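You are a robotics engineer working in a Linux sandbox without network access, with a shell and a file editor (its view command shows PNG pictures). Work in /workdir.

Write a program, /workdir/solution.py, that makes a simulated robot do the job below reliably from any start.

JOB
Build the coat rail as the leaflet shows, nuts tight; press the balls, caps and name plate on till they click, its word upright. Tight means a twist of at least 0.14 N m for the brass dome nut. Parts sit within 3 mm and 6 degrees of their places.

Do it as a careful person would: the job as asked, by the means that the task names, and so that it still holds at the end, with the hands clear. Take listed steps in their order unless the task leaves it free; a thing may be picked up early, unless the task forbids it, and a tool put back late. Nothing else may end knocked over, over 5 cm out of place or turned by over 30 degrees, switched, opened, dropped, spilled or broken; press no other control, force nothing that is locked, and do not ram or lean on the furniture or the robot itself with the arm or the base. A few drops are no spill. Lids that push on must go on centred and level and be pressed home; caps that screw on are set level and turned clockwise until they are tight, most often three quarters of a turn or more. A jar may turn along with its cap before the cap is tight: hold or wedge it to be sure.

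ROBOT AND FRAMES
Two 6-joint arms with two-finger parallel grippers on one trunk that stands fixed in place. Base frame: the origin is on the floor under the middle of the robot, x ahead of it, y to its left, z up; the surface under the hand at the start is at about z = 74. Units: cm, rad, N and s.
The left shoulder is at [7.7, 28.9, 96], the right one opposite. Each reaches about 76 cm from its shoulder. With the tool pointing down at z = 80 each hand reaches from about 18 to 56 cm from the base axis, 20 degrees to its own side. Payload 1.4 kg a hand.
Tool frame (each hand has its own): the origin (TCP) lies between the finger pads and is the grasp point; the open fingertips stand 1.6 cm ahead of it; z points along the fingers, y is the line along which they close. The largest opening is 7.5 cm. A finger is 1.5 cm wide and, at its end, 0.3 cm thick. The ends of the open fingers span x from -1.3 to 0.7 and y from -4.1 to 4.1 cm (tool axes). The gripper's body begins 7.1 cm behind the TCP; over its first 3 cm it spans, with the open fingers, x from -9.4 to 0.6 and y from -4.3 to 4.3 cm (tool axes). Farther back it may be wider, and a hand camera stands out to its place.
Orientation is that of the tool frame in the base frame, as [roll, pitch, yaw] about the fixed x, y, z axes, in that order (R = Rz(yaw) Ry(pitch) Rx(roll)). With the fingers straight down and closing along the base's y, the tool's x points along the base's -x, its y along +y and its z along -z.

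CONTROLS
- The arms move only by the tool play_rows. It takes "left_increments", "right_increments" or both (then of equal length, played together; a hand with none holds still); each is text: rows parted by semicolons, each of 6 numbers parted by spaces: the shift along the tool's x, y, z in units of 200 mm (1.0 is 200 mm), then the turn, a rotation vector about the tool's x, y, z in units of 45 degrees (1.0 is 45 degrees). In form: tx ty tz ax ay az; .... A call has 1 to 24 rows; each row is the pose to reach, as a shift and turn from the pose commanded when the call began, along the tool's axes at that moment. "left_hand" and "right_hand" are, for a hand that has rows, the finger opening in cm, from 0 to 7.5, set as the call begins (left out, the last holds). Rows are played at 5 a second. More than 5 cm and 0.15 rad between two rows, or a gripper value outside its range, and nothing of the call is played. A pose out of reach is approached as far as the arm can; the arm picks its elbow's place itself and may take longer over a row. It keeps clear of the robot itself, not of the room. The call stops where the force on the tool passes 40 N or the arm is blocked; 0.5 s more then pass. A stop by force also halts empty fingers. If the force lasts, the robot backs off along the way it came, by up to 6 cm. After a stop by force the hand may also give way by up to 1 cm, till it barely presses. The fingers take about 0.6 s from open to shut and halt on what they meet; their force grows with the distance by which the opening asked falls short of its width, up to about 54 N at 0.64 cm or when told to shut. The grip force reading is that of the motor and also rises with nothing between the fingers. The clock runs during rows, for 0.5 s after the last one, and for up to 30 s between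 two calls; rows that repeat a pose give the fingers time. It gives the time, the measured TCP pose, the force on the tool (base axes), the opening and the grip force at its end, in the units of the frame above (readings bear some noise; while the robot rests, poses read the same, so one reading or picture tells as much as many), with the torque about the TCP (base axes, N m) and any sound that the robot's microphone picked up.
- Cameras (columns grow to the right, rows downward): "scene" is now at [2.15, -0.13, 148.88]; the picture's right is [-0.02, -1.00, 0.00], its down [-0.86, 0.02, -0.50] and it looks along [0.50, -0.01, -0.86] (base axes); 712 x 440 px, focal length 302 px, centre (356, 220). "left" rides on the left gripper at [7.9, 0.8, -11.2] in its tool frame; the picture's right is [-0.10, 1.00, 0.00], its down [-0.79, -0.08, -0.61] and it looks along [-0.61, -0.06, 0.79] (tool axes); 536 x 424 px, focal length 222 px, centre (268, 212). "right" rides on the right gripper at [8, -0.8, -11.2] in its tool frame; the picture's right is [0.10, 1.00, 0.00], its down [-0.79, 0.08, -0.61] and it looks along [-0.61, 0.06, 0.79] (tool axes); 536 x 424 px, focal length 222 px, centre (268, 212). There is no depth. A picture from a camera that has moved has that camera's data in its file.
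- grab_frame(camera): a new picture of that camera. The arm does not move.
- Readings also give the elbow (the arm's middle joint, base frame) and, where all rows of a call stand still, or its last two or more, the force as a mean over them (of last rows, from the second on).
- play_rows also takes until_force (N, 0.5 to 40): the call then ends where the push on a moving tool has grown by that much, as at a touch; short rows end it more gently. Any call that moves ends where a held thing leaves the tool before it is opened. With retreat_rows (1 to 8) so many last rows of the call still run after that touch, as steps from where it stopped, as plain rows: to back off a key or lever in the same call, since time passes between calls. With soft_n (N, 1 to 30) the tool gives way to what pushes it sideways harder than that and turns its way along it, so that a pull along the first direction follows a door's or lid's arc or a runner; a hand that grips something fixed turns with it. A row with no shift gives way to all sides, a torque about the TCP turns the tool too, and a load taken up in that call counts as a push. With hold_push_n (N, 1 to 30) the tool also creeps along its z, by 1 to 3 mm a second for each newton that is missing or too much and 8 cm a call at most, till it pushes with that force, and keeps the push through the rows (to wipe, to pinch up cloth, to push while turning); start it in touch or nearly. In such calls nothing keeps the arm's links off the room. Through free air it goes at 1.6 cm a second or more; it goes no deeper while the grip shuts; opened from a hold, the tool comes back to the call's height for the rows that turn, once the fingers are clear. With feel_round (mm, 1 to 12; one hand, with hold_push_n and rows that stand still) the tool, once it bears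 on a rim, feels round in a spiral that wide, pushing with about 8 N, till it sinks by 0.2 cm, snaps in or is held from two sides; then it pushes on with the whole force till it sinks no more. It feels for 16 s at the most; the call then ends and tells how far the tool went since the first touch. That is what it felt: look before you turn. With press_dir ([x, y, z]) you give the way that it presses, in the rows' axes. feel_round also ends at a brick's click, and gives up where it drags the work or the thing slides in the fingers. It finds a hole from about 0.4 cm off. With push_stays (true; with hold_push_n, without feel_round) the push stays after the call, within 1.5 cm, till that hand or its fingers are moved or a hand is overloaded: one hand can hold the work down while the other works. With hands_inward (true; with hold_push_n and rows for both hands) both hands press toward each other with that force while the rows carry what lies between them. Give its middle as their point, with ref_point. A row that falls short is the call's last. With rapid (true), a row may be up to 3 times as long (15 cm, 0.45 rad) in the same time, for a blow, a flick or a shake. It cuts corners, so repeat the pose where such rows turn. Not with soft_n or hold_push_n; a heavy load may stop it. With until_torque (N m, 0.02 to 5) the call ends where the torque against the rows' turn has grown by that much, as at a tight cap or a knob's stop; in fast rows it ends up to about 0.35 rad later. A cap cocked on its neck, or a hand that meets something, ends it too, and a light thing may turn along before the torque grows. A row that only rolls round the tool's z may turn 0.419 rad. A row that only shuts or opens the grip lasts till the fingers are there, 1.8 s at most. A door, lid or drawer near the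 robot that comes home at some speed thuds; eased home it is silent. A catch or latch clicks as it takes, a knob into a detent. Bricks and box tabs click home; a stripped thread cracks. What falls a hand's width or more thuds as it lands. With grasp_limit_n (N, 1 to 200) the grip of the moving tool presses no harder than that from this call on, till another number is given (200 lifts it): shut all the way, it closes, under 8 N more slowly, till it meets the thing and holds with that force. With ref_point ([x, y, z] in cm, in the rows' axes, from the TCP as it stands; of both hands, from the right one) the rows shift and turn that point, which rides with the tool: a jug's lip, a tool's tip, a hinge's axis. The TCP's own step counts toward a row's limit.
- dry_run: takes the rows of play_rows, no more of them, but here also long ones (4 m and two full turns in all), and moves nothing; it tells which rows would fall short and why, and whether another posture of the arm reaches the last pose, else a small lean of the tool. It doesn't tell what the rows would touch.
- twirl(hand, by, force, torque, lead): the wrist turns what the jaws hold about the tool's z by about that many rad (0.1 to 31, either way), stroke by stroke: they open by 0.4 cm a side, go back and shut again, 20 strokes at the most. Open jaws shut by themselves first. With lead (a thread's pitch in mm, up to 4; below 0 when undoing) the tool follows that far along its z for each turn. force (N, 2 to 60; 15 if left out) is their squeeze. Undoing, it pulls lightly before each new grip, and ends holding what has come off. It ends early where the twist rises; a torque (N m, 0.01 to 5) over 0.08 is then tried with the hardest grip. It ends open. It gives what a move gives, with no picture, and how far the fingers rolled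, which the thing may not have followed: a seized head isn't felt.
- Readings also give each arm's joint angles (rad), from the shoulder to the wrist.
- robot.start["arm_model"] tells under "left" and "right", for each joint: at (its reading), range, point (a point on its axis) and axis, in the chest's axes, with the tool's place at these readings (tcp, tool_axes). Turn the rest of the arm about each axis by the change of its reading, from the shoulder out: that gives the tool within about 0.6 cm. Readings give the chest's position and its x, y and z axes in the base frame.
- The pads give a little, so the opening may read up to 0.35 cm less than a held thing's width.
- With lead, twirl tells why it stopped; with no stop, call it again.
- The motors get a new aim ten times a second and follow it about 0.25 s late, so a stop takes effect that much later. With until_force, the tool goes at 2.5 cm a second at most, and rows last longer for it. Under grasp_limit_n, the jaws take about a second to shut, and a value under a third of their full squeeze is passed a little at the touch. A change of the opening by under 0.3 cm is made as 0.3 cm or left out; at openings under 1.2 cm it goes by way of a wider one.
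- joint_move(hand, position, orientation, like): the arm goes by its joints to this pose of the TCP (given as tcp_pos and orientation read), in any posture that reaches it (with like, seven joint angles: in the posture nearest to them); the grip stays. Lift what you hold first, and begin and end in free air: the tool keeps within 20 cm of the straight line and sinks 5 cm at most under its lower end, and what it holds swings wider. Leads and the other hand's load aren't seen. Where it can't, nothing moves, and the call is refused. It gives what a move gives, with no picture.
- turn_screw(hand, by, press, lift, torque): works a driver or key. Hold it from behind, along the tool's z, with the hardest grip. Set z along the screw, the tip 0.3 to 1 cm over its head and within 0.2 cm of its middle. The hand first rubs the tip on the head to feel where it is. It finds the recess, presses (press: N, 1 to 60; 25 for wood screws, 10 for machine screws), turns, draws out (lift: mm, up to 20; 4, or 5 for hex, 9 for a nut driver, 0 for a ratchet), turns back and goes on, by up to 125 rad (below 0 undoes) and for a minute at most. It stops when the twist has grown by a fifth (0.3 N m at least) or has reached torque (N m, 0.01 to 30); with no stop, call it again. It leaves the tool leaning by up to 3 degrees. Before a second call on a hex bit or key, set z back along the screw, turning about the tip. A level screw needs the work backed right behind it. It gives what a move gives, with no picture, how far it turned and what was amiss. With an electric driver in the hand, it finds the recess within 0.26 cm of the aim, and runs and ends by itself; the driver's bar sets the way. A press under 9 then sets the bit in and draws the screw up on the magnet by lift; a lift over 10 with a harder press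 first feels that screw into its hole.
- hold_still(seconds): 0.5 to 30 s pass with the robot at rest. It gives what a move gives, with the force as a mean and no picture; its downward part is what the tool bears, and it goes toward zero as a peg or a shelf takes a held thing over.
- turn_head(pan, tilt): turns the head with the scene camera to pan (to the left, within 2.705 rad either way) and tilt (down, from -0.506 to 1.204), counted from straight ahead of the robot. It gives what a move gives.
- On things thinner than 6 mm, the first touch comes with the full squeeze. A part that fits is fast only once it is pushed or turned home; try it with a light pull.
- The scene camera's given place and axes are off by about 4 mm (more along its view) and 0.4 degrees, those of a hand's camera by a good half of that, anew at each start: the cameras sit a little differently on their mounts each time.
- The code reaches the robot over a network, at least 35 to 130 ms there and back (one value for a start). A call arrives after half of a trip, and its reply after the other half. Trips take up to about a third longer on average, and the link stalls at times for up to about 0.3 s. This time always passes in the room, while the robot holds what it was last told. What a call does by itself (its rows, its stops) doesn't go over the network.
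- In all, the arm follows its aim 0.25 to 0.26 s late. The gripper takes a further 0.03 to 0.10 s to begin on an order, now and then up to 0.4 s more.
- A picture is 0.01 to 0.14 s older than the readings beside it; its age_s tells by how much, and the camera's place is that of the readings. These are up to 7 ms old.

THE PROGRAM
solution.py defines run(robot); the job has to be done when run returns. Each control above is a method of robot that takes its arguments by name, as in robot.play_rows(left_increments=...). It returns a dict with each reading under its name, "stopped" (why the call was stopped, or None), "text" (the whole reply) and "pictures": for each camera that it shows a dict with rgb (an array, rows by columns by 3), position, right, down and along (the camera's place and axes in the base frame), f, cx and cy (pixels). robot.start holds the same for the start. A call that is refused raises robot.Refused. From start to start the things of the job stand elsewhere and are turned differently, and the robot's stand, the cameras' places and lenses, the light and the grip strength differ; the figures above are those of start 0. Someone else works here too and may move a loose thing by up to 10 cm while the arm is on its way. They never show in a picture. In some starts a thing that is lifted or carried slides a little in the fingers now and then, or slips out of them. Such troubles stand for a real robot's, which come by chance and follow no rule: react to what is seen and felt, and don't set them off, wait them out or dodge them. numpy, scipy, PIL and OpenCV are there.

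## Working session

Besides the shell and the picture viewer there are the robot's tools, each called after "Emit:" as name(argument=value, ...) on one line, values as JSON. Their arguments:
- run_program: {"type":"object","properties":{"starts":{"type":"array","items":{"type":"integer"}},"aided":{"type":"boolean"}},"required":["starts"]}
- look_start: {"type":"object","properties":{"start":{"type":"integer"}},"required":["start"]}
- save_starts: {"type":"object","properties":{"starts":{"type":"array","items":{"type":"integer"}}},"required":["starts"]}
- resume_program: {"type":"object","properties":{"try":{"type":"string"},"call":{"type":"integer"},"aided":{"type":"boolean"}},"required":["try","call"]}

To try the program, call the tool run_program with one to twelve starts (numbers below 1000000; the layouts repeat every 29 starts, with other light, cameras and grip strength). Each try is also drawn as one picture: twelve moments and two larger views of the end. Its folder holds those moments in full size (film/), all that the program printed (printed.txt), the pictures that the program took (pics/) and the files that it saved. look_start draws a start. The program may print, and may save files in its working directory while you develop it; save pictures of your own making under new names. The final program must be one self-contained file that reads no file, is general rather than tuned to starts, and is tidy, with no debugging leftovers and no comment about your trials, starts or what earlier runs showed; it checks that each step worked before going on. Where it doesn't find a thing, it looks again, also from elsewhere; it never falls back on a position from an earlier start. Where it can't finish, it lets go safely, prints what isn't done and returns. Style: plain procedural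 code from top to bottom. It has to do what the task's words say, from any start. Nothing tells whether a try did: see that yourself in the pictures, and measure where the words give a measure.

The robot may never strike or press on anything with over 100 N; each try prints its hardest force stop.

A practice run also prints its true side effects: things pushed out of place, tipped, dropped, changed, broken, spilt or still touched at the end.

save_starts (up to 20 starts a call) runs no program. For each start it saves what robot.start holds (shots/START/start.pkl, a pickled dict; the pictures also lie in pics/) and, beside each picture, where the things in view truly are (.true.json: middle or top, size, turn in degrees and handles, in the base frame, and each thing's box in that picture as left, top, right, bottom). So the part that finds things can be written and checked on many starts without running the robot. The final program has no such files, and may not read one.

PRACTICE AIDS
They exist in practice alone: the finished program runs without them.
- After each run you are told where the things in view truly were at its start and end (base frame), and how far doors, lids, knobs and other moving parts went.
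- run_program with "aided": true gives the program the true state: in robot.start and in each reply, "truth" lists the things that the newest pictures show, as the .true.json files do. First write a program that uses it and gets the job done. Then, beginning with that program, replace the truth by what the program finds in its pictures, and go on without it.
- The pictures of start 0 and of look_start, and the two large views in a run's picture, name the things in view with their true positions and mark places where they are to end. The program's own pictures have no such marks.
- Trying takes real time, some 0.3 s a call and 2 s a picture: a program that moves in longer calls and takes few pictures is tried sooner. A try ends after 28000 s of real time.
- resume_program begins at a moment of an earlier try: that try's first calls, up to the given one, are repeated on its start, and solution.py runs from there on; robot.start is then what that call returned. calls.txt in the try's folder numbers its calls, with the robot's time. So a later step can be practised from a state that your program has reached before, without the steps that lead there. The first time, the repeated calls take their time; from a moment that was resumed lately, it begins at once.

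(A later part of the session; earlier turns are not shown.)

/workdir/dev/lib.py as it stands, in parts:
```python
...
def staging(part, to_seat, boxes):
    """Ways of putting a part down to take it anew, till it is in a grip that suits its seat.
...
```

```bash
cd /workdir
cat dev/x10.py dev/z2.py dev/build.sh; cat dev/m1_base.py dev/m1b_shapes.py
```

```text
def dry(hand, t):
    local = inverse(W.aim[hand]) @ np.array([shifted(t, [12, 0, 0]), t])
    numbers = np.c_[local[:, :3, 3] / 20, turn_of(local[:, :3, :3]) / (np.pi / 4)]
    return W.robot._r.dry_run(**{hand + "_increments": ";".join(" ".join("%.5f" % x for x in row) for row in numbers)})["text"]

def main(robot):
    begin(robot)
    play("left", joint_path("left", np.array([motors("left"), motors_for("left", parking("left"))]), 4.5, 0.14))
    for x in (26, 22, 18, 14):
        note(x, dry("right", pose([x, -5, 75.5], pointing(0.5, -0.3))))
    for pan, tilt in ((0, 1.2), (-0.9, 1.2)):
        robot.turn_head(pan=pan, tilt=tilt); grab("scene")
    for t in (pose([48, -8, 88], pointing(2.0, 0.9)), pose([35, -20, 84], pointing(2.3, 0.9))):
        if in_reach("right", t, 0):
            play("right", joint_path("right", np.array([motors("right"), motors_for("right", t)]), 4.5, 0.14)); grab("right")

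def run(robot):
    harness(robot, main)

def main(robot):
    begin(robot)
    calibrate()
    checkpoint("calibrated")
    failed = []
    for kind, index in STEPS:
        if kind in ("hook", "nut", "ball") and not fitted({"hook": "plate", "nut": "hook", "ball": "nut"}[kind], index):
            continue
        try:
            do_step(kind, index)
        except Trouble as e:
            note("GAVE UP", kind, index, e); failed.append((kind, index))
        checkpoint("done %s %d" % (kind, index))
    park()
    print("failed", failed)

def run(robot):
    harness(robot, main)
#!/bin/bash
# build.sh main.py : dev build with harness
cd /workdir/dev; cat m[0-9]*.py d_head.py $1 > /workdir/solution.py; cat m[0-9]*.py d_head.py > lib.py
"""Builds the coat rail: back plates, hooks, nuts, balls, caps and name plate.

The arms' readings are off by millimetres and degrees, so the program first
calibrates both arms from their own cameras.  Every part is then found with
the head camera, measured with a hand camera just before it is taken, turned
upright on the table where need be, fitted by feel and checked by sight.
Lengths are in cm, angles in rad, forces in N.
"""
from types import SimpleNamespace

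import cv2
import numpy as np
from scipy import sparse
from scipy.optimize import least_squares, minimize
from scipy.spatial.transform import Rotation

cv2.setNumThreads(1)

# Everything that the program knows about the robot and the table.
W = SimpleNamespace()

TABLE = 74.0
UP = np.array([0.0, 0.0, 1.0])
SIDE = {"left": 1, "right": -1}


class Trouble(Exception):
    """A step did not work."""


# ---------------------------------------------------------------- geometry

def rot(axis, angle):
    """Rotation matrices about a coordinate axis."""
    angle = np.asarray(angle, float)
    i, j = (axis + 1) % 3, (axis + 2) % 3
    m = np.zeros(angle.shape + (3, 3))
    m[..., axis, axis] = 1
    m[..., i, i] = m[..., j, j] = np.cos(angle)
    m[..., j, i] = np.sin(angle)
    m[..., i, j] = -m[..., j, i]
    return m


def turn(vector):
    return Rotation.from_rotvec(vector).as_matrix()


def turn_of(matrix):
    return Rotation.from_matrix(matrix).as_rotvec()


def pose(position=(0, 0, 0), axes=np.eye(3)):
    """4 x 4 poses from positions and axes (either may be a stack)."""
    position, axes = np.asarray(position, float), np.asarray(axes, float)
    t = np.zeros(np.broadcast_shapes(position.shape[:-1], axes.shape[:-2]) + (4, 4))
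    t[..., :3, :3], t[..., :3, 3], t[..., 3, 3] = axes, position, 1
    return t


def inverse(t):
    axes = np.swapaxes(t[..., :3, :3], -1, -2)
    return pose(-(axes @ t[..., :3, 3:])[..., 0], axes)


def apply(t, points):
    """Points of a pose's own frame, in the outer frame."""
    points = np.asarray(points, float)
    if points.ndim == 1:
        return t[..., :3, :3] @ points + t[..., :3, 3]
    return points @ np.swapaxes(t[..., :3, :3], -1, -2) + t[..., None, :3, 3]


def shifted(t, by):
    """A pose moved along the base axes."""
    return pose(t[..., :3, 3] + by, t[..., :3, :3])


def unit(v):
    return v / (np.linalg.norm(v, axis=-1, keepdims=True) + 1e-12)


def wrap(angle):
    return (angle + np.pi) % (2 * np.pi) - np.pi


def yaw_of(t):
    return np.arctan2(t[..., 1, 0], t[..., 0, 0])


def pointing(yaw, pitch=0.0, lean=0.0):
    """Tool axes: fingers down, facing yaw, pitched that way and leant sideways."""
    return rot(2, yaw) @ rot(1, -np.asarray(pitch)) @ rot(0, lean) @ np.diag([-1.0, 1, -1])


# -------------------------------------------------------------- kinematics
# Joints: azimuth, shoulder, elbow, wrist pitch, wrist lean, wrist roll.

UPPER_ARM, FOREARM, WRIST, HAND = 26.4, np.array([-6, 0, 24.5]), 7.4, np.array([4.4, 0, 16.63])
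LOWEST = np.array([-2.4, -0.7, 0.52, -1.5, -1.2, -2.0])
HIGHEST = np.array([2.4, 1.9, 2.5, 1.5, 1.2, 2.0])
# Where a hand's camera sits in the tool frame, before calibration.
MOUNT = {"left": pose([7.95, 0.78, -11.21], turn([-0.4965, -0.548, 1.6012])),
         "right": pose([7.95, -0.78, -11.21], turn([-0.533, -0.4838, 1.415]))}


def arm_base(hand):
    return np.array([6.0, 30.0 * SIDE[hand], 96.0])


def forward(hand, q):
    axes = rot(2, q[..., 0])
    p = arm_base(hand) + axes @ [2.0, 0, 0]
    for joint, link in ((1, UPPER_ARM * UP), (2, FOREARM), (3, WRIST * UP)):
        axes = axes @ rot(1, q[..., joint])
        p = p + axes @ link
    axes = axes @ rot(0, q[..., 4]) @ rot(2, q[..., 5])
    return pose(p + axes @ HAND, axes)


def backward(hand, t):
    """Joint angles for tool poses; the elbow reads 0 where they are out of reach."""
    w = apply(t, -HAND) - arm_base(hand)
    azimuth = np.arctan2(w[..., 1], w[..., 0])
    m = rot(2, -azimuth) @ t[..., :3, :3]
    pitch = np.arctan2(m[..., 0, 2], m[..., 2, 2]) % (2 * np.pi)
    x = np.hypot(w[..., 0], w[..., 1]) - 2 - WRIST * np.sin(pitch)
    z = w[..., 2] - WRIST * np.cos(pitch)
    fore = np.linalg.norm(FOREARM)
    cosine = (x * x + z * z - UPPER_ARM ** 2 - fore ** 2) / (2 * UPPER_ARM * fore)
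    bend = np.arccos(np.clip(cosine, -1, 1))
    shoulder = np.arctan2(x, z) - np.arctan2(fore * np.sin(bend), UPPER_ARM + fore * np.cos(bend))
    elbow = bend + np.arctan2(-FOREARM[0], FOREARM[2])
    return np.stack([azimuth, shoulder, np.where(cosine < 1, elbow, 0), pitch - shoulder - elbow,
                     -np.arcsin(np.clip(m[..., 1, 2], -1, 1)),
                     np.arctan2(m[..., 1, 0], m[..., 1, 1])], -1)


def sag(q):
    """How far the links hang beyond their motors under their own weight."""
    upper, fore, wrist = np.moveaxis(np.cumsum(q[..., 1:4], -1), -1, 0)
    ahead = (rot(1, wrist) @ rot(0, q[..., 4]))[..., 2]
    load4 = 0.73 * np.sin(wrist) + 0.71 * ahead[..., 0]
    load3 = load4 + 4.57 * np.sin(fore) - 1.12 * np.cos(fore)
    load = np.stack([0 * upper, load3 + 7.75 * np.sin(upper), load3, load4,
                     -0.71 * ahead[..., 1] * np.cos(wrist), 0 * upper], -1)
    return np.radians(load * [0, 0.04, 0.045, 0.31, 0.57, 0]
                      + np.tanh(20 * load) * [0, 0.18, 0.08, 0.105, 0.055, 0])


def footing(hand, errors):
    """How an arm's base is out of place.

    An arm's errors are 6 joint offsets, the shift and turn of its camera, and
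    the shift and tilt of its base.  The readings make up for most of the shift
    that the wrist's pitch offset gives the tool."""
    shift = errors[12:15] + [22 * errors[3], 0, -0.1]
    return pose(arm_base(hand) + shift, rot(0, errors[15]) @ rot(1, errors[16] - 0.01)) @ pose(-arm_base(hand))


def true_pose(hand, q, errors=None):
    """The tool's true pose at these motor angles."""
    errors = W.errors[hand] if errors is None else errors
    return footing(hand, errors) @ forward(hand, q + errors[:6] + sag(q))


def mount(hand, errors=None):
    errors = W.errors[hand] if errors is None else errors
    return shifted(MOUNT[hand] @ pose(axes=turn(errors[9:12])), errors[6:9])


def motors_for(hand, t):
    q = backward(hand, inverse(footing(hand, W.errors[hand])) @ t) - W.errors[hand][:6]
    return q - sag(q)


def joint_room(q):
    """The least distance of the joints from their ends; below 0 is out of reach."""
    return np.minimum(q - LOWEST, HIGHEST - q).min(-1)


def read_pose(hand):
    axes = Rotation.from_euler("xyz", W.reply[hand + "_orientation"]).as_matrix()
    return pose(W.reply[hand + "_tcp_pos"], axes)


def motors(hand):
    return backward(hand, read_pose(hand))


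def tool(hand):
    return true_pose(hand, motors(hand))


def force(hand):
    return np.array(W.reply[hand + "_contact_force"], float)


def gap(hand):
    return W.reply[hand + "_finger_gap"]


# ------------------------------------------------------------------ motion

def steps_between(poses):
    """Shift and turn from each pose of a path to the next."""
    shift = np.linalg.norm(np.diff(poses[:, :3, 3], axis=0), axis=1)
    return shift, Rotation.from_matrix((inverse(poses[:-1]) @ poses[1:])[:, :3, :3]).magnitude()


def line(start, end, step=1.0, swing=0.1):
    """Poses on the straight way from one to the other, without the first."""
    shift, spin = end[:3, 3] - start[:3, 3], turn_of(end[:3, :3] @ start[:3, :3].T)
    n = int(max(np.linalg.norm(shift) / step, np.linalg.norm(spin) / swing) + 0.999) or 1
    part = np.arange(1, n + 1)[:, None] / n
    return pose(start[:3, 3] + part * shift, turn(part * spin) @ start[:3, :3])


def play(hand, path, opening=None, free=True, **options):
    """Plays true tool poses as rows.  Returns whether all of them were played.

    W.aim holds the pose that the motors were last told.  After a move through
    free air it is drawn toward the reading, so that repeating a pose closes in
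    on it."""
    rows = forward(hand, motors_for(hand, np.asarray(path)))
    shift, spin = steps_between(np.concatenate([W.aim[hand][None], rows]))
    most = 0.44 if options.get("rapid") else 0.145
    if shift.max() > 4.8 or spin.max() > most:
        ends = zip([W.aim[hand]] + list(rows), rows)
        rows = np.concatenate([line(a, b, 4.8, most) for a, b in ends])
    if opening is not None:
        options[hand + "_hand"] = float(np.clip(opening, 0, 7.5))
    for first in range(0, len(rows), 24):
        batch = rows[first:first + 24]
        local = inverse(W.aim[hand]) @ batch
        numbers = np.c_[local[:, :3, 3] / 20, turn_of(local[:, :3, :3]) / (np.pi / 4)]
        options[hand + "_increments"] = ";".join(" ".join("%.5f" % x for x in row) for row in numbers)
        W.reply = W.robot.play_rows(**options)
        options.pop(hand + "_hand", None)
        W.snapped |= "snap" in W.reply["text"] or "click" in W.reply["text"]
        if W.reply["stopped"] or "out of reach" in W.reply["text"]:
            W.aim[hand] = read_pose(hand)
            return False
        W.aim[hand] = batch[-1]
    if free:
        reading = read_pose(hand)
        spin = turn_of(reading[:3, :3] @ W.aim[hand][:3, :3].T)
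        W.aim[hand] = pose((W.aim[hand][:3, 3] + reading[:3, 3]) / 2, turn(spin / 2) @ W.aim[hand][:3, :3])
    return True


def aimed(hand):
    """The true pose that the hand was last sent to."""
    return true_pose(hand, backward(hand, W.aim[hand]))


def settle(hand, target, within=0.06, point=(0, 0, 0), tries=6):
    """Repeats a pose in free air till a point of the tool rests that near its place."""
    for _ in range(tries):
        if np.linalg.norm((apply(tool(hand), point) - apply(target, point)) * [1, 1, 0.6]) < within:
            break
        play(hand, [target])


def parking(hand):
    """A pose that leaves the head's view free.  A wall stands close on the right."""
    yaw, out = (1.6, 32) if hand == "left" else (-0.45, 22)
    return pose(arm_base(hand) + rot(2, yaw) @ [out, 0, 2], pointing(yaw, 0.1))


def begin(robot):
    W.robot, W.reply = robot, robot.start
    W.errors = {hand: np.zeros(17) for hand in SIDE}
    W.aim = {hand: read_pose(hand) for hand in SIDE}
    W.head_error = np.zeros(6)
    W.parts, W.fitted, W.held, W.working, W.snapped = [], [], None, None, False
    # What was taken for a part from afar, but was none.
    W.mirages = []
    # After a mishap, choices are varied at random by this whim.
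    W.rng, W.whim = np.random.default_rng(0), 0.0


# ------------------------------------------------------------------ shapes
# A shape is a list of convex pieces, each given by its corners.

def lathe(profile, at=(0, 0, 0), n=20):
    """A round piece from its (radius, height) profile."""
    around = np.linspace(0, 2 * np.pi, n, endpoint=False)
    return np.array([(r * np.cos(a), r * np.sin(a), z) for r, z in profile for a in around]) + at


def slab(half_x, half_y, low, high, radius=0.0, at=(0, 0, 0)):
    """A box whose upright edges are rounded."""
    corner = lathe([(radius, low), (radius, high)], n=16 if radius else 1)
    return np.concatenate([corner + [sx * (half_x - radius), sy * (half_y - radius), 0]
                           for sx in (1, -1) for sy in (1, -1)]) + at


def tube(spine, radius):
    """Pieces of a round rod that bends in the xz plane."""
    spine = np.asarray(spine, float)
    along = np.gradient(spine, axis=0)
    rings = [lathe([(radius, 0)], n=12) @ rot(1, np.arctan2(d[0], d[2])).T + p for p, d in zip(spine, along)]
    return [np.r_[a, b] for a, b in zip(rings, rings[1:])]


# A finger, level by level from its tip: z, least x, its thickness there, and that at its other edge.
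FINGER = np.array([[1.6, -0.9, 0.2, 0.2], [1.2, -1.3, 0.27, 0.27], [0, -2.2, 0.5, 0.5], [-1.2, -3.2, 0.8, 0.9],
                   [-2.6, -4.5, 1.15, 1.5], [-3.8, -6.0, 1.5, 2.2], [-4.8, -8.0, 1.8, 2.8], [-5.5, -9.4, 2.0, 3.2],
                   [-7.0, -9.4, 2.0, 3.2]])
FINGER_EDGE = 0.7


def finger_shape(opening):
    levels = [np.array([(x, opening / 2 + y, z) for x in (least, FINGER_EDGE) for y in (0, thick)])
              for z, least, _, thick in FINGER]
    return [np.r_[a, b] * [1, side, 1] for a, b in zip(levels, levels[1:]) for side in (1, -1)]


# Every part's frame has its origin on the underside, and in the finished rail
# the rail's axes: x away from the robot, y along the rail, z up.
HOOK_TIP = np.array([-4.28, 0, 6.0])
HOOK_SPINE = [(-4.05, 0, 0.58), (-4.85, 0, 0.58), (-5.46, 0, 0.85), (-6.04, 0, 1.6), (-6.23, 0, 2.5),
              (-6.0, 0, 3.4), (-5.38, 0, 4.1), (-4.58, 0, 4.8), (-4.28, 0, 5.45)]
HOOK_PIN = lathe([(0.25, 0), (0.25, 0.75)], HOOK_TIP)
# The round parts' profiles, and the radii of the hole and of the flat ring on their undersides.
ROUND = {"nut": [(1, 0), (1.05, 0.1), (1.05, 1.05), (0.95, 1.31), (0.63, 1.6), (0.3, 1.7)],
         "ball": [(0.7, 0), (0.98, 0.25), (1.1, 0.6), (1.1, 1.36), (0.96, 1.73), (0.55, 2.02)],
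         "cap": [(1.03, 0), (1.03, 0.92), (0.8, 1.18)]}
UNDERSIDES = {"nut": (0.29, 0.5, 0.8), "ball": (0.29, 0.5, 0.55), "cap": (0.62, 0.76, 0.88)}
SHAPES = {
    "plate": [slab(3.88, 1.69, 0, 0.4, 0.7)],
    "hook": [slab(3.24, 0.9, 0, 0.43, 0.55, (-1.75, 0, 0)), *tube(HOOK_SPINE, 0.46),
             lathe([(0.46, -0.6), (0.6, -0.15), (0.6, 0)], HOOK_TIP)],
    "name": [slab(1.3, 2.77, 0, 1.0)],
    **{kind: [lathe(profile)] for kind, profile in ROUND.items()}}
MIDDLE = {kind: (np.concatenate(shape).min(0) + np.concatenate(shape).max(0)) / 2 for kind, shape in SHAPES.items()}
# The ways in which a part lies still, the upright one first.
RESTS = {"plate": [np.eye(3)],
         "hook": [np.eye(3), rot(0, 1.65), rot(0, -1.65)],
         "name": [np.eye(3), rot(1, np.pi), rot(1, np.pi / 2), rot(1, -np.pi / 2)],
         **{kind: [np.eye(3), rot(1, np.pi / 2), rot(1, -np.pi / 2), rot(1, np.pi)] for kind in ROUND}}

# The frames of the fixtures lie in the middle of their tops.
RAIL_TOP, STATIONS, SCREWS = 76.6, (14.5, 6.5, -6.5, -14.5), (19.22, -19.22)
STUD_X, PIN_X, SCREW_X = 1.71, -0.69, -0.09
STUD = lathe([(0.29, 0), (0.29, 1.38), (0.21, 1.48)])
PIN = lathe([(0.21, 0), (0.21, 0.88), (0.13, 0.98)])
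SCREW = lathe([(0.52, 0), (0.52, 0.41)])
CLIP = slab(0.55, 1.94, 0, 0.3)
STEEL = ([STUD + [STUD_X, y, 0] for y in STATIONS] + [PIN + [PIN_X, y, 0] for y in STATIONS]
         + [SCREW + [SCREW_X, y, 0] for y in SCREWS] + [CLIP + [SCREW_X, 0, 0]])
# Half sizes of the table top, the rail's jig, the plates' rack and the caps' peg board.
TOP, JIG, RACK, BOARD = (41.5, 80.0), (6.7, 23.0), (4.0, 14.7), (10.65, 8.05)
FIXTURES = {
    "table": [slab(*TOP, -9, 0), slab(90, 5, -9, 90, at=(0, -85.5, 0))],
    "rail": [slab(5, 21.15, -3, 0), slab(*JIG, -3, -2), slab(4, 22.8, -3, -0.6),
             *(slab(6.7, 3.5, -3, -0.6, at=(0, y, 0)) for y in (16.9, -16.9)), *STEEL],
    "rack": [slab(*RACK, -1, 0), *(slab(0.38, 14.5, -1, 0.9, at=(x, 0, 0)) for x in (2.45, -2.45))],
    "board": [slab(*BOARD, -1, 0), *(slab(0.6, 0.6, -1, 1.0, at=(5.35 * x, 5.35 * y, 0))
                                     for x in (-1.5, -0.5, 0.5, 1.5) for y in (-1, 0, 1))]}
# The leaflet leans back from its lower edge.
SHEET = np.array([[0, 21, 0], [0, -21, 0], [14.85, -21, 25.7], [14.85, 21, 25.7]])
# The platform that the arms stand on, and the robot's trunk, in the base frame.
BODY = [slab(18, 45, 60, 90, at=(0.5, 0, 0)), slab(16, 44, 60, 110, at=(-3, 0, 0))]
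```

```bash
cd /workdir; cat dev/m7_space.py dev/m90_plan.py
```

```text
# ------------------------------------------------- keeping clear of things

def boxes_of(shape, t, rounded=0.0):
    """Boxes round a shape's pieces: frame, half sizes and the radius of the edges."""
    halves = [np.ptp(piece, axis=0) / 2 for piece in shape]
    return [(t @ pose(piece.min(0) + half), half, rounded * half.min()) for piece, half in zip(shape, halves)]


def part_boxes(parts, *but):
    return [box for part in parts if not any(part is one for one in but)
            for box in boxes_of(SHAPES[part.kind], part.pose, 0.8)]


def fixed_boxes():
    boxes = [box for name, shape in FIXTURES.items() for box in boxes_of(shape, getattr(W, name))]
    boxes += boxes_of([slab(1.5, 21.5, 0, 30.5, at=(0.7, 0, 0))], W.leaflet @ pose(axes=rot(1, np.pi / 6)))
    return boxes + boxes_of(BODY, np.eye(4)) + part_boxes(W.fitted)


def obstacles(*but):
    return fixed_boxes() + part_boxes(W.parts, *but)


def hand_balls(opening):
    """Spheres (x, y, z, radius) that fill the fingers, the gripper's body, the wrist and the camera."""
    balls = []
    for z in (1.5, 1.1, 0.6, 0, -0.8, -1.7, -2.8, -4, -5.3):
        least, thin, thick = (np.interp(-z, -FINGER[:, 0], column) for column in FINGER.T[1:])
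        n = int((FINGER_EDGE - least - thick) / max(thin, 0.6)) + 2
        row = np.linspace((least + thin / 2, thin / 2), (FINGER_EDGE - thick / 2, thick / 2), n)
        balls += [(x, side * (opening / 2 + radius), z, radius) for side in (1, -1) for x, radius in row]
    balls += [(x, y, -7.6, 1.6) for x in (-7.9, -5.5, -3.1, -0.8) for y in (-2.9, -1, 1, 2.9)]
    balls += [(-4.4, 0, z, 3.6) for z in (-11, -15, -19, -23)] + [(x, 0, -11.7, 1.1) for x in (0, 2, 4, 6)]
    return np.array(balls + [(8.4, 0, -11.6, 2.0)])


def part_balls(kind, t):
    """Spheres along a part's surface."""
    points = np.concatenate(SHAPES[kind])
    points = points[np.unique(np.round(points / 0.8), axis=0, return_index=True)[1]]
    if kind in ("plate", "name"):
        points = np.concatenate([MIDDLE[kind] + (points - MIDDLE[kind]) * [a, b, 1] for a in (1, 0.4) for b in (1, 0.4)])
    return np.c_[apply(t, points), np.zeros(len(points))]


def clearance(t, balls, boxes, most=2.0):
    """How far spheres that ride on poses stay from the boxes, up to a most."""
    points = apply(t, balls[:, :3]).reshape(-1, 3)
    radii = np.tile(balls[:, 3], len(points) // len(balls))
    least = np.full(len(points), most)
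    order = np.argsort(points[:, 2] - radii)
    points, radii = points[order], radii[order]
    low, high = points.min(0) - radii.max(), points.max(0) + radii.max()
    for frame, half, radius in boxes:
        middle, reach = frame[:3, 3], np.abs(frame[:3, :3]) @ half + most
        if (middle + reach > low).all() and (middle - reach < high).all():
            n = np.searchsorted(points[:, 2] - radii, middle[2] + reach[2])
            near = np.flatnonzero((np.abs(points[:n, 0] - middle[0]) < reach[0] + radii[:n])
                                  & (np.abs(points[:n, 1] - middle[1]) < reach[1] + radii[:n]))
            out = np.abs((points[near] - middle) @ frame[:3, :3]) - half + radius
            far = np.linalg.norm(np.maximum(out, 0), axis=1) + np.minimum(out.max(1), 0) - radius - radii[near]
            least[order[near]] = np.minimum(least[order[near]], far)
    return least.reshape(t.shape[:-2] + (-1,)).min(-1)


def carried_balls(hand, opening=None):
    """The spheres of a hand and of what it holds."""
    balls = hand_balls(gap(hand) if opening is None else opening)
    if W.held and W.held.hand == hand:
        balls = np.r_[balls, part_balls(W.held.kind, W.held.in_hand)]
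    return balls


# --------------------------------------------------------------- travelling

def other(hand):
    return "right" if hand == "left" else "left"


def reach_room(hand, t):
    """How far the joints are from their ends at these poses; below 0 is out of reach or near the other hand."""
    apart = np.linalg.norm((t - parking(other(hand)))[..., :2, 3], axis=-1)
    return np.where(apart > 20, joint_room(motors_for(hand, t)), -1)


def in_reach(hand, t, room=0.05):
    return reach_room(hand, t) > room


def joint_path(hand, corners, step, spin):
    """True poses along straight ways in the joints, spaced evenly in time."""
    fine = np.concatenate([np.linspace(a, b, 30, endpoint=False) for a, b in zip(corners, corners[1:])] + [corners[-1:]])
    shifts, turns = steps_between(true_pose(hand, fine))
    time = np.r_[0, np.cumsum(np.maximum(shifts / step, turns / spin) + 1e-9)]
    paces = np.arange(int(time[-1]) + 3)
    paces = np.minimum(np.minimum(0.5 + 0.5 * paces, 0.2 + 0.35 * paces[::-1]), 1)
    at = np.cumsum(paces) / paces.sum() * time[-1]
    return true_pose(hand, np.stack([np.interp(at, time, joint) for joint in fine.T], 1))


def raised(hand, t, by):
    """Joint angles with the tool that much higher, and drawn in or out as far as the reach requires."""
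    outward = unit((t[:3, 3] - arm_base(hand)) * [1, 1, 0])
    q = motors_for(hand, shifted(t, by * UP + np.outer([0, -0.25, 0.25, -0.5, 0.5, -1, 1, -1.5], by * outward)))
    return q[np.argmax(joint_room(q) > 0)] if (joint_room(q) > 0).any() else motors_for(hand, t)


def route(hand, target, balls, boxes):
    """The joint corners of the lowest way that keeps clear of the boxes, and by how much it does."""
    start, best = aimed(hand), (-np.inf, None)
    ends = np.minimum(clearance(np.array([start, target]), balls, boxes) - 0.25, 1.3)
    heights = np.array([start[2, 3], target[2, 3]])
    for level in [0, *(heights.min() + np.array([1.5, 3, 5, 7, 9, 12, 16, 20, 25]))]:
        rises = np.maximum(level - heights, 0)
        corners = np.array([motors_for(hand, start), raised(hand, start, rises[0]),
                            raised(hand, target, rises[1]), motors_for(hand, target)])
        path = joint_path(hand, corners, 0.8, 0.06)
        away = [np.linalg.norm(path[:, :3, 3] - end[:3, 3], axis=1) for end in (start, target)]
        needed = np.minimum(np.minimum(ends[0] + 0.1 * away[0], ends[1] + 0.1 * away[1]), 1.3)
        spare = (clearance(path, balls, boxes) - needed).min()
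        if spare > best[0] + 0.05:
            best = spare, corners
        if spare > 0:
            break
    return best[1], best[0]


def travel(hand, target, opening=None):
    """Takes a hand to a pose over and round whatever is in the way."""
    if not in_reach(hand, target, 0):
        raise Trouble("a place is out of reach")
    if W.working != hand:
        park()
        W.working = hand
    corners, spare = route(hand, target, carried_balls(hand, opening), obstacles())
    if spare < -1.2:
        raise Trouble("there is no clear way")
    path = joint_path(hand, corners, 3.0 if W.held else 4.5, 0.14)
    if not play(hand, np.r_[path, path[-1:]], opening) and np.linalg.norm((tool(hand) - target)[:3, 3]) > 1.5:
        raise Trouble("the arm was stopped on its way")


def park():
    if W.working:
        travel(W.working, parking(W.working))
    W.working = None


def aimed_at(hand, point, rolls, near, far):
    """Random tool poses with these rolls, whose camera has a point in its free field at such a distance."""
    n, outward = len(rolls), np.arctan2(*(point - arm_base(hand))[1::-1])
    axes = pointing(outward, W.rng.uniform(-0.5, 1.1, n), W.rng.uniform(-0.5, 0.5, n)) @ rot(2, rolls)
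    camera = pose(axes=axes) @ mount(hand)
    ray = unit(camera[:, :3, :3] @ W.rng.uniform([-0.5, -0.62, 1], [0.5, -0.42, 1], (n, 3))[..., None] @ [1])
    t = pose(point - ray * W.rng.uniform(near, far, (n, 1)) - camera[:, :3, 3], axes)
    return t[in_reach(hand, t, 0.08) & (np.abs(motors_for(hand, t)[:, 4]) < 0.45) & (ray[:, 2] < -0.3)]


def viewpoints(hand, point, count, overhead):
    """Tool poses from which a hand's camera has free and well spread views of a point, close by or from high above."""
    t = aimed_at(hand, point, W.rng.uniform(-1.7, 1.7, 2000), *((27, 36) if overhead else (14, 28)))[:500]
    boxes = obstacles()
    t = t[clearance(t, hand_balls(4), boxes) > 1.5] if len(t) else t
    if not len(t):
        raise Trouble("a place cannot be looked at")
    eyes = (t @ mount(hand))[:, :3, 3] - point
    sights = pose(point + unit(eyes)[:, None] * np.arange(2, 12, 0.7)[:, None])
    hidden = clearance(sights, np.zeros((1, 4)), boxes).min(1) < 0.4
    q, last, chosen, steep = motors_for(hand, t), motors(hand), [], unit(eyes)[:, 2]
    cost = np.linalg.norm(eyes, axis=1) / 7 + 3 * hidden + 3 * ramp(steep, 0.55, 0.2) + 2 * ramp(q[:, 2], 1, 0.6)
    for _ in range(count):
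        apart = np.arccos(np.clip(unit(eyes) @ unit(eyes[chosen]).T, -1, 1)).min(1, initial=0.9)
        chosen.append(np.argmin(cost + 0.3 * np.abs(q - last).max(1) - 4 * apart - 15 * overhead * steep))
        last = q[chosen[-1]]
    return t[chosen]


def look_round(hand, point, count, overhead=False):
    views = []
    for t in viewpoints(hand, point, count, overhead):
        travel(hand, t, 4)
        views.append(prepare(grab(hand)))
    return views


def look_from_head():
    park()
    return prepare(grab("scene"))


def calibration_tour(hand):
    """Poses of all kinds from which a hand's camera sees the fixtures."""
    spots = [apply(W.rail, [-2, y * SIDE[hand], 0]) for y in (15, 5, -5)]
    spots += [W.rack[:3, 3], apply(W.rack, [0, 9, 0])] if hand == "left" else [W.board[:3, 3]] * 2
    boxes, poses, n, rng = obstacles(), [], 500, W.rng
    for k, roll in enumerate(np.linspace(-1.7, 1.7, 16)):
        spot = spots[3 * k % 5]
        outward = np.arctan2(*(spot - arm_base(hand))[1::-1])
        axes = pointing(outward, rng.uniform(-0.3, 0.8, n), rng.uniform(-0.35, 0.35, n)) @ rot(2, roll)
        camera = pose(axes=axes) @ MOUNT[hand]
        ray = unit(camera[:, :3, 2] - 0.5 * camera[:, :3, 1])
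        t = pose(spot + rng.normal(size=(n, 3)) * [2, 2, 0] - ray * rng.uniform(19, 28, (n, 1)) - camera[:, :3, 3], axes)
        t = t[in_reach(hand, t, 0.1) & (t[:, 2, 3] > 84) & (ray[:, 2] < -0.7)][:40]
        poses += list(t[clearance(t, hand_balls(7.5) + [0, 0, 0, 2.5], boxes) > 1.9][:1]) if len(t) else []
    return poses


def survey():
    """Finds the fixtures and the parts with the head, which then stays as it is.  Returns its picture."""
    for pan, tilt in ((0.25, 1.0), (0.1, 1.05), (0.4, 0.95), (0.25, 1.15), (0.2, 0.85)):
        W.robot.turn_head(pan=pan, tilt=tilt)
        W.reply = W.robot.hold_still(seconds=0.5)
        view = look_from_head()
        try:
            find_fixtures(view)
        except Trouble:
            continue
        W.parts = find_parts(view)
        return view
    raise Trouble("the rail, the rack or the peg board is not to be seen")


def calibrate():
    """Finds the errors of the arms and the head, and with them the true places of the fixtures."""
    for hand in SIDE:
        play(hand, joint_path(hand, np.array([motors(hand), motors_for(hand, parking(hand))]), 4.5, 0.14))
    views = [survey()]
    for _ in range(3):
        for hand in SIDE:
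            for t in calibration_tour(hand):
                try:
                    travel(hand, t)
                    views.append(grab(hand))
                except Trouble:
                    lift(hand, 3)
        if adjust_bundle(views):
            find_fixtures(views[0])
            W.parts = find_parts(views[0])
            near = [prepare(view) for view in views[1::2]]
            t, quality = fit(near, landmarks(0, 30), W.rail, [0.5, 0.5, 0.15, 1e-3, 1e-3, 0.02], (10, 6, 4, 2.5), slack=5e-4)
            note("rail", (inverse(W.rail) @ t)[:3, 3], yaw_of(t) - yaw_of(W.rail), quality)
            W.rail = t
            return
    raise Trouble("the arms could not be calibrated")


# ------------------------------------------------------------------- grips

# In the tool frame: where the pads meet a part, the fingers' corners, and spheres
# at the gripper's body and camera, which are the first to touch a floor.
PAD = np.array([-0.1, 0, 1.05])
TIPS = np.array([[0.7, 0, 1.6], [-0.9, 0, 1.6], [-1.3, 0, 1.2]])
BULK = np.array([[-9.4, 4.3, -5.5, 0.5], [-9.4, -4.3, -5.5, 0.5], [8.4, 0, -11.6, 2.4]])
# The turns about its own axis that leave a part as it is, clockwise.
TURNS = {"plate": pose(axes=rot(2, [0, np.pi])), "hook": pose()[None], "name": pose()[None],
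         **{kind: pose(axes=rot(2, -np.radians(np.arange(0, 360, 10)))) for kind in ROUND}}


def tip_height(t):
    return apply(t, TIPS)[..., 2].min(-1)


def level_grip(t, floor):
    """Whether the fingers close level and the rest of the hand stays above a floor."""
    return ((apply(t, BULK[:, :3])[..., 2] - BULK[:, 3]).min(-1) > floor) & (np.abs(t[..., 2, 1]) < 0.2)


def grips_on(kind, contact, width, yaws, pitches, low=0.2, cost=0.0, final=True, slant=0.0):
    """Grips round a point of a part, with the fingers at least low above whatever side it rests on."""
    yaw, pitch = (np.radians(angles).ravel() for angles in np.meshgrid(yaws, pitches))
    t = pose(contact, rot(1, slant) @ pointing(yaw, pitch)) @ pose(-PAD)
    for rest in RESTS[kind]:
        lying = resting(kind, rest, np.zeros(3)) @ t
        rise = np.maximum(low - tip_height(lying), 0)
        t = shifted(t, np.outer(rise * level_grip(lying, -rise), rest[2]))
    grips = np.recarray(len(t), [("pose", float, (4, 4)), ("width", float), ("cost", float), ("final", bool)])
    grips.pose, grips.width, grips.cost = t, width, cost + 0.5 * np.minimum(np.abs(pitch - 0.2), 1)
    grips.final = final & level_grip(t, 0)
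    return grips


def all_grips():
    steep, all_round, sideways = np.arange(-30, 51, 10), np.arange(-170, 181, 10), np.r_[-140:-39:10, 60:141:10]
    collar = grips_on("hook", HOOK_TIP - [0, 0, 0.2], 1.2, np.arange(0, 360, 22.5), np.arange(-30, 81, 10), 0.1, 1, False)
    grips = {
        "plate": [grips_on("plate", [x, 0, 0.2], 3.36, [0], steep, low, abs(x) + cost)
                  for x in (0, -1, 1) for low, cost in ((-0.25, 0), (-0.03, 2.5))],
        "hook": [grips_on("hook", [-1.9, 0, 0.2], 1.8, [0, 180], steep, -0.03),
                 collar[clearance(collar.pose, hand_balls(1.9), boxes_of(SHAPES["hook"], pose(), 0.9)) > 0.1],
                 grips_on("hook", HOOK_TIP + [0, 0, 0.1], 1.2, [90, 270], sideways, 0.1, 1, False),
                 *(grips_on("hook", HOOK_SPINE[i], 0.95, [90, 270], sideways, 0.1, 2, False, slant) for i, slant in ((6, 0.8), (2, -0.9)))],
        "nut": [grips_on("nut", [0, 0, 0.65], 2.14, [0], all_round)],
        "ball": [grips_on("ball", [0, 0, 0.85], 2.2, [0], all_round, 0.25)],
        "cap": [grips_on("cap", [0, 0, 0.5], 2.05, [0], all_round)],
        "name": [grips_on("name", [0, 0, 0.5], 5.54, [0, 180], all_round),
                 grips_on("name", [0, 0, 0.5], 2.6, [90, 270], steep)]}
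    return {kind: np.concatenate(sets).view(np.recarray) for kind, sets in grips.items()}


GRIPS = all_grips()
CRAMPED = 8


def hand_room(tools, opening, boxes, heights=(0.3,), stride=1):
    """How clear the hand is at these heights above tool poses, with a margin round its bulk."""
    balls = hand_balls(opening)[::-stride]
    balls[:, 3] += 0.5 * ramp(balls[:, 2], -1, -10)
    return np.concatenate([clearance(shifted(tools[i:i + 400, None], np.outer(heights, UP)), balls, boxes, 0.6).min(1)
                           for i in range(0, len(tools), 400)])


def effort(hand, tools, widths, boxes, possible=True, rough=False):
    """How awkward it is to grip at these tool poses: above CRAMPED the fingers may scrape, infinite cannot be done."""
    cost = np.where(np.broadcast_to(possible, tools.shape[:-2]), 0.0, np.inf)
    for height in (0, 2.5):
        which = np.isfinite(cost)
        room = reach_room(hand, shifted(tools[which], height * UP))
        cost[which] += np.where(room > (0.005 if W.held else 0.04), 0.7 * ramp(room, 0.4, 0), np.inf)
    for width in np.unique(widths):
        which = np.isfinite(cost) & (widths == width)
        if which.any():
            loose = hand_room(tools[which], width + 1.6, boxes, stride=3 if rough else 1)
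            tight = loose if rough else hand_room(tools[which], width + 0.7, boxes, (0.3, 1.2, 2.4))
            scrape = np.where(tight > (0.12 if rough else -0.4), CRAMPED + 40 * (0.12 - tight), np.inf)
            cost[which] += 2 * ramp(loose, 0.25, -0.2) + np.where(tight > 0.12, 0, scrape)
    return cost


def opening_for(t, width, boxes):
    """How wide to open the fingers round a part at this tool pose."""
    for spare, margin in ((1.5, 0.18), (0.85, 0.05)):
        if hand_room(t[None], width + spare, boxes, (0.3, 1.2, 2.4))[0] > margin:
            return width + spare
    return width + 0.5


def over(floor, tools):
    """Tool poses raised as far as their fingers would reach below a floor, and by how much."""
    rise = np.maximum(floor - tip_height(tools), 0)
    return shifted(tools, rise[..., None] * UP), rise


def free_strokes(cost):
    """For each turn of a hand about a nut, how many steps it can go on clockwise, and the cost of such strokes."""
    ahead = np.array([np.roll(cost, -i, -1) for i in range(19)])
    steps = 4 + np.cumprod(ahead[5:] < CRAMPED, 0).sum(0)
    return steps, ahead[:5].max(0) + 20 / steps


def seat_effort(hand, kind, seat, grips, boxes):
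    """The costs of fitting a part, for each grip and each turn of the part."""
    tools = over(seat[2, 3], (seat @ TURNS[kind])[None] @ grips.pose[:, None])[0]
    cost = effort(hand, tools, grips.width[:, None], boxes, grips.final[:, None])
    return free_strokes(cost)[1] if kind == "nut" else cost


def put_effort(hand, places, grips, boxes, rough=False):
    """The tool poses and costs of putting a part on the table, and how far it is left to drop."""
    tools, drop = over(TABLE, places[..., None, :, :] @ grips.pose)
    possible = (drop < 0.33) & level_grip(tools, TABLE) if rough else (drop < 1) & level_grip(tools, TABLE - 1)
    return tools, effort(hand, tools, grips.width, boxes, possible, rough) + 3 * drop + 10 * ramp(drop, 0.33, 1), drop


def free_spots(kind, boxes):
    """Well spread places on the table that have room for a part, and how crowded they are."""
    size = np.linalg.norm((np.concatenate(SHAPES[kind]) - MIDDLE[kind])[:, :2], axis=1).max()
    spots = level_grid(pose([44, 0, TABLE]), 21, 66, 1.5).reshape(-1, 3)
    distance = np.hypot(spots[:, 0] - 6, np.abs(spots[:, 1]) - 30)
    spots = spots[on_table(spots, size + 3) & (distance < 56)]
    room = clearance(pose(spots + 0.3 * UP), np.zeros((1, 4)), boxes[1:], size + 6) - size
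    liking, chosen = room - 0.03 * np.abs(spots[:, 1]) - 0.05 * spots[:, 0] + W.rng.random(len(room)) * W.whim, []
    liking[room < 1.5] = -np.inf
    while np.isfinite(liking.max()) and len(chosen) < 30:
        chosen.append(liking.argmax())
        spacing = 5 if abs(spots[chosen[-1], 1]) < 15 else 9
        liking[np.linalg.norm(spots - spots[chosen[-1]], axis=1) < spacing] = -np.inf
    return spots[chosen], ramp(room[chosen], 6, 1)


def staging(part, to_seat, boxes):
    """Ways of putting a part down to take it anew, till it is in a grip that suits its seat.

    Returns the poses on the table, the cost from each on, and the cost from each hand and grip on."""
    kind, grips = part.kind, GRIPS[part.kind]
    overturned = part.pose[2, 2] < 0.4
    rests = np.array(RESTS[kind] if overturned else RESTS[kind][:1])
    leans = np.array([0, 0.22, -0.22] if overturned and kind not in ("plate", "hook") else [0])
    axes = rot(2, np.radians(np.arange(0, 360, 30))) @ rot(1, leans)[:, None] @ rests[:, None, None]
    spots, crowding = free_spots(kind, boxes)
    places = resting(kind, axes, spots[:, None, None, None])
    # The axes are hand, spot, rest, lean, yaw and grip.
    put, drop = map(np.array, zip(*[put_effort(hand, places, grips, boxes, True)[1:] for hand in SIDE]))
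    take = np.where(drop < 0.06, put + grips.cost, np.inf)[:, :, :, :1]
    to_put = np.full(to_seat.shape, np.inf)
    for _ in range(4):
        onward = np.where(rests[:, 2:, 2] > 0.9, np.minimum(to_seat, to_put)[:, None], to_put[:, None])
        rest_of_way = (take + onward[:, None, :, None, None]).min((0, 5))
        if kind in ROUND:
            standing = np.abs(rests[:, 2, 2]) > 0.9
            rest_of_way[:, standing] = rest_of_way[:, standing].min(-1, keepdims=True)
        rest_of_way = rest_of_way + 2.5 + crowding[:, None, None, None] + 3 * np.abs(leans)[:, None]
        to_put = (put + rest_of_way[..., None]).min((1, 2, 3, 4))
    return places.reshape(-1, 4, 4), rest_of_way.ravel(), to_put


def stands_level(part):
    """Whether a part is upright on something flat, and so fit to go straight to its seat."""
    middle = middle_of(part)
    return (part.pose[2, 2] > 0.993 and abs(part.pose[2, 3] - floor_under(part.kind, middle)) < 0.45
            and (part.kind == "plate" or not within(middle, W.rack, np.add(RACK, 0.8))))


def is_on(part, seat):
    """Whether a part lies on its seat, though maybe not yet fast."""
    off = inverse(seat) @ part.pose
    turned = abs(wrap(yaw_of(off) * len(TURNS[part.kind]))) / len(TURNS[part.kind])
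    height = 0.45 if part.kind in ("plate", "hook") else 0.9
    return np.hypot(*off[:2, 3]) < 0.6 and abs(off[2, 3]) < height and off[2, 2] > 0.985 and turned < 0.15


def take_effort(part, hands, boxes):
    """The tool poses and costs of taking a part, for each hand, each turn of the part and each grip."""
    kind, grips = part.kind, GRIPS[part.kind]
    lowest = apply(part.pose, np.concatenate(SHAPES[kind]))[:, 2].min()
    lying = shifted(part.pose, np.clip(floor_under(kind, middle_of(part)) - lowest, 0, 0.3) * UP)
    tools = (lying @ TURNS[kind])[:, None] @ grips.pose
    boxes = boxes + (boxes_of(SHAPES[kind], lying, 0.9) if kind == "hook" else [])
    cost = np.array([effort(hand, tools, grips.width, boxes, level_grip(tools, TABLE) & (hand in hands)) for hand in SIDE])
    return tools, cost + grips.cost + 4 * np.abs(tools[..., 2, 1])


def in_the_way(part):
    """The loose parts that lie on a part, or else those that keep the fingers from it."""
    others = [one for one in without(W.parts, part) if np.linalg.norm(middle_of(one) - middle_of(part)) < 25]
    if part.kind in ("plate", "name"):
        riders = [one for one in others if one.kind in ROUND and middle_of(one)[2] > middle_of(part)[2] + 0.2
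                  and within(middle_of(one), part.pose, SHAPES[part.kind][0].max(0)[:2] + 0.85)]
        if riders:
            return riders
    now = take_effort(part, SIDE, obstacles(part))[1].min()
    if now < CRAMPED:
        return []
    tools, free = take_effort(part, SIDE, fixed_boxes())
    _, turned, grip = np.unravel_index(free.argmin(), free.shape)
    return [one for one in others if free.min() + 4 < now and hand_room(
        tools[turned, grip][None], GRIPS[part.kind].width[grip] + 0.7, part_boxes([one]), (0.3, 1.2, 2.4))[0] < 0.12]


def plan(part, seat, hands):
    """The best way to take a part with one of these hands; with no seat it is only to be put aside.

    The plan's places are None if the part can go straight to its seat."""
    kind, grips, boxes = part.kind, GRIPS[part.kind], obstacles(part)
    tools, take = take_effort(part, hands, boxes)
    take += W.rng.random(take.shape) * W.whim
    if not np.isfinite(take).any():
        return None
    to_seat, total = np.zeros((2, len(grips))), np.full(take.shape, np.inf)
    if seat is not None:
        to_seat = np.array([seat_effort(hand, kind, seat, grips, boxes).min(1) for hand in SIDE])
        total = take + to_seat[:, None] if stands_level(part) or is_on(part, seat) else total
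    places = onward = None
    if not total.min() < take.min() + to_seat.min() + 2.5:
        *ways, to_put = staging(part, to_seat, boxes)
        if (take + to_put[:, None]).min() < total.min():
            total, (places, onward) = take + to_put[:, None], ways
    if not np.isfinite(total.min()):
        return None
    hand, turned, grip = np.unravel_index(total.argmin(), total.shape)
    return SimpleNamespace(hand=list(SIDE)[hand], pose=part.pose @ TURNS[kind][turned], grip=grips[grip:grip + 1].copy(),
                           opening=opening_for(tools[turned, grip], grips.width[grip], boxes),
                           places=places, onward=onward, cost=total.min())
```

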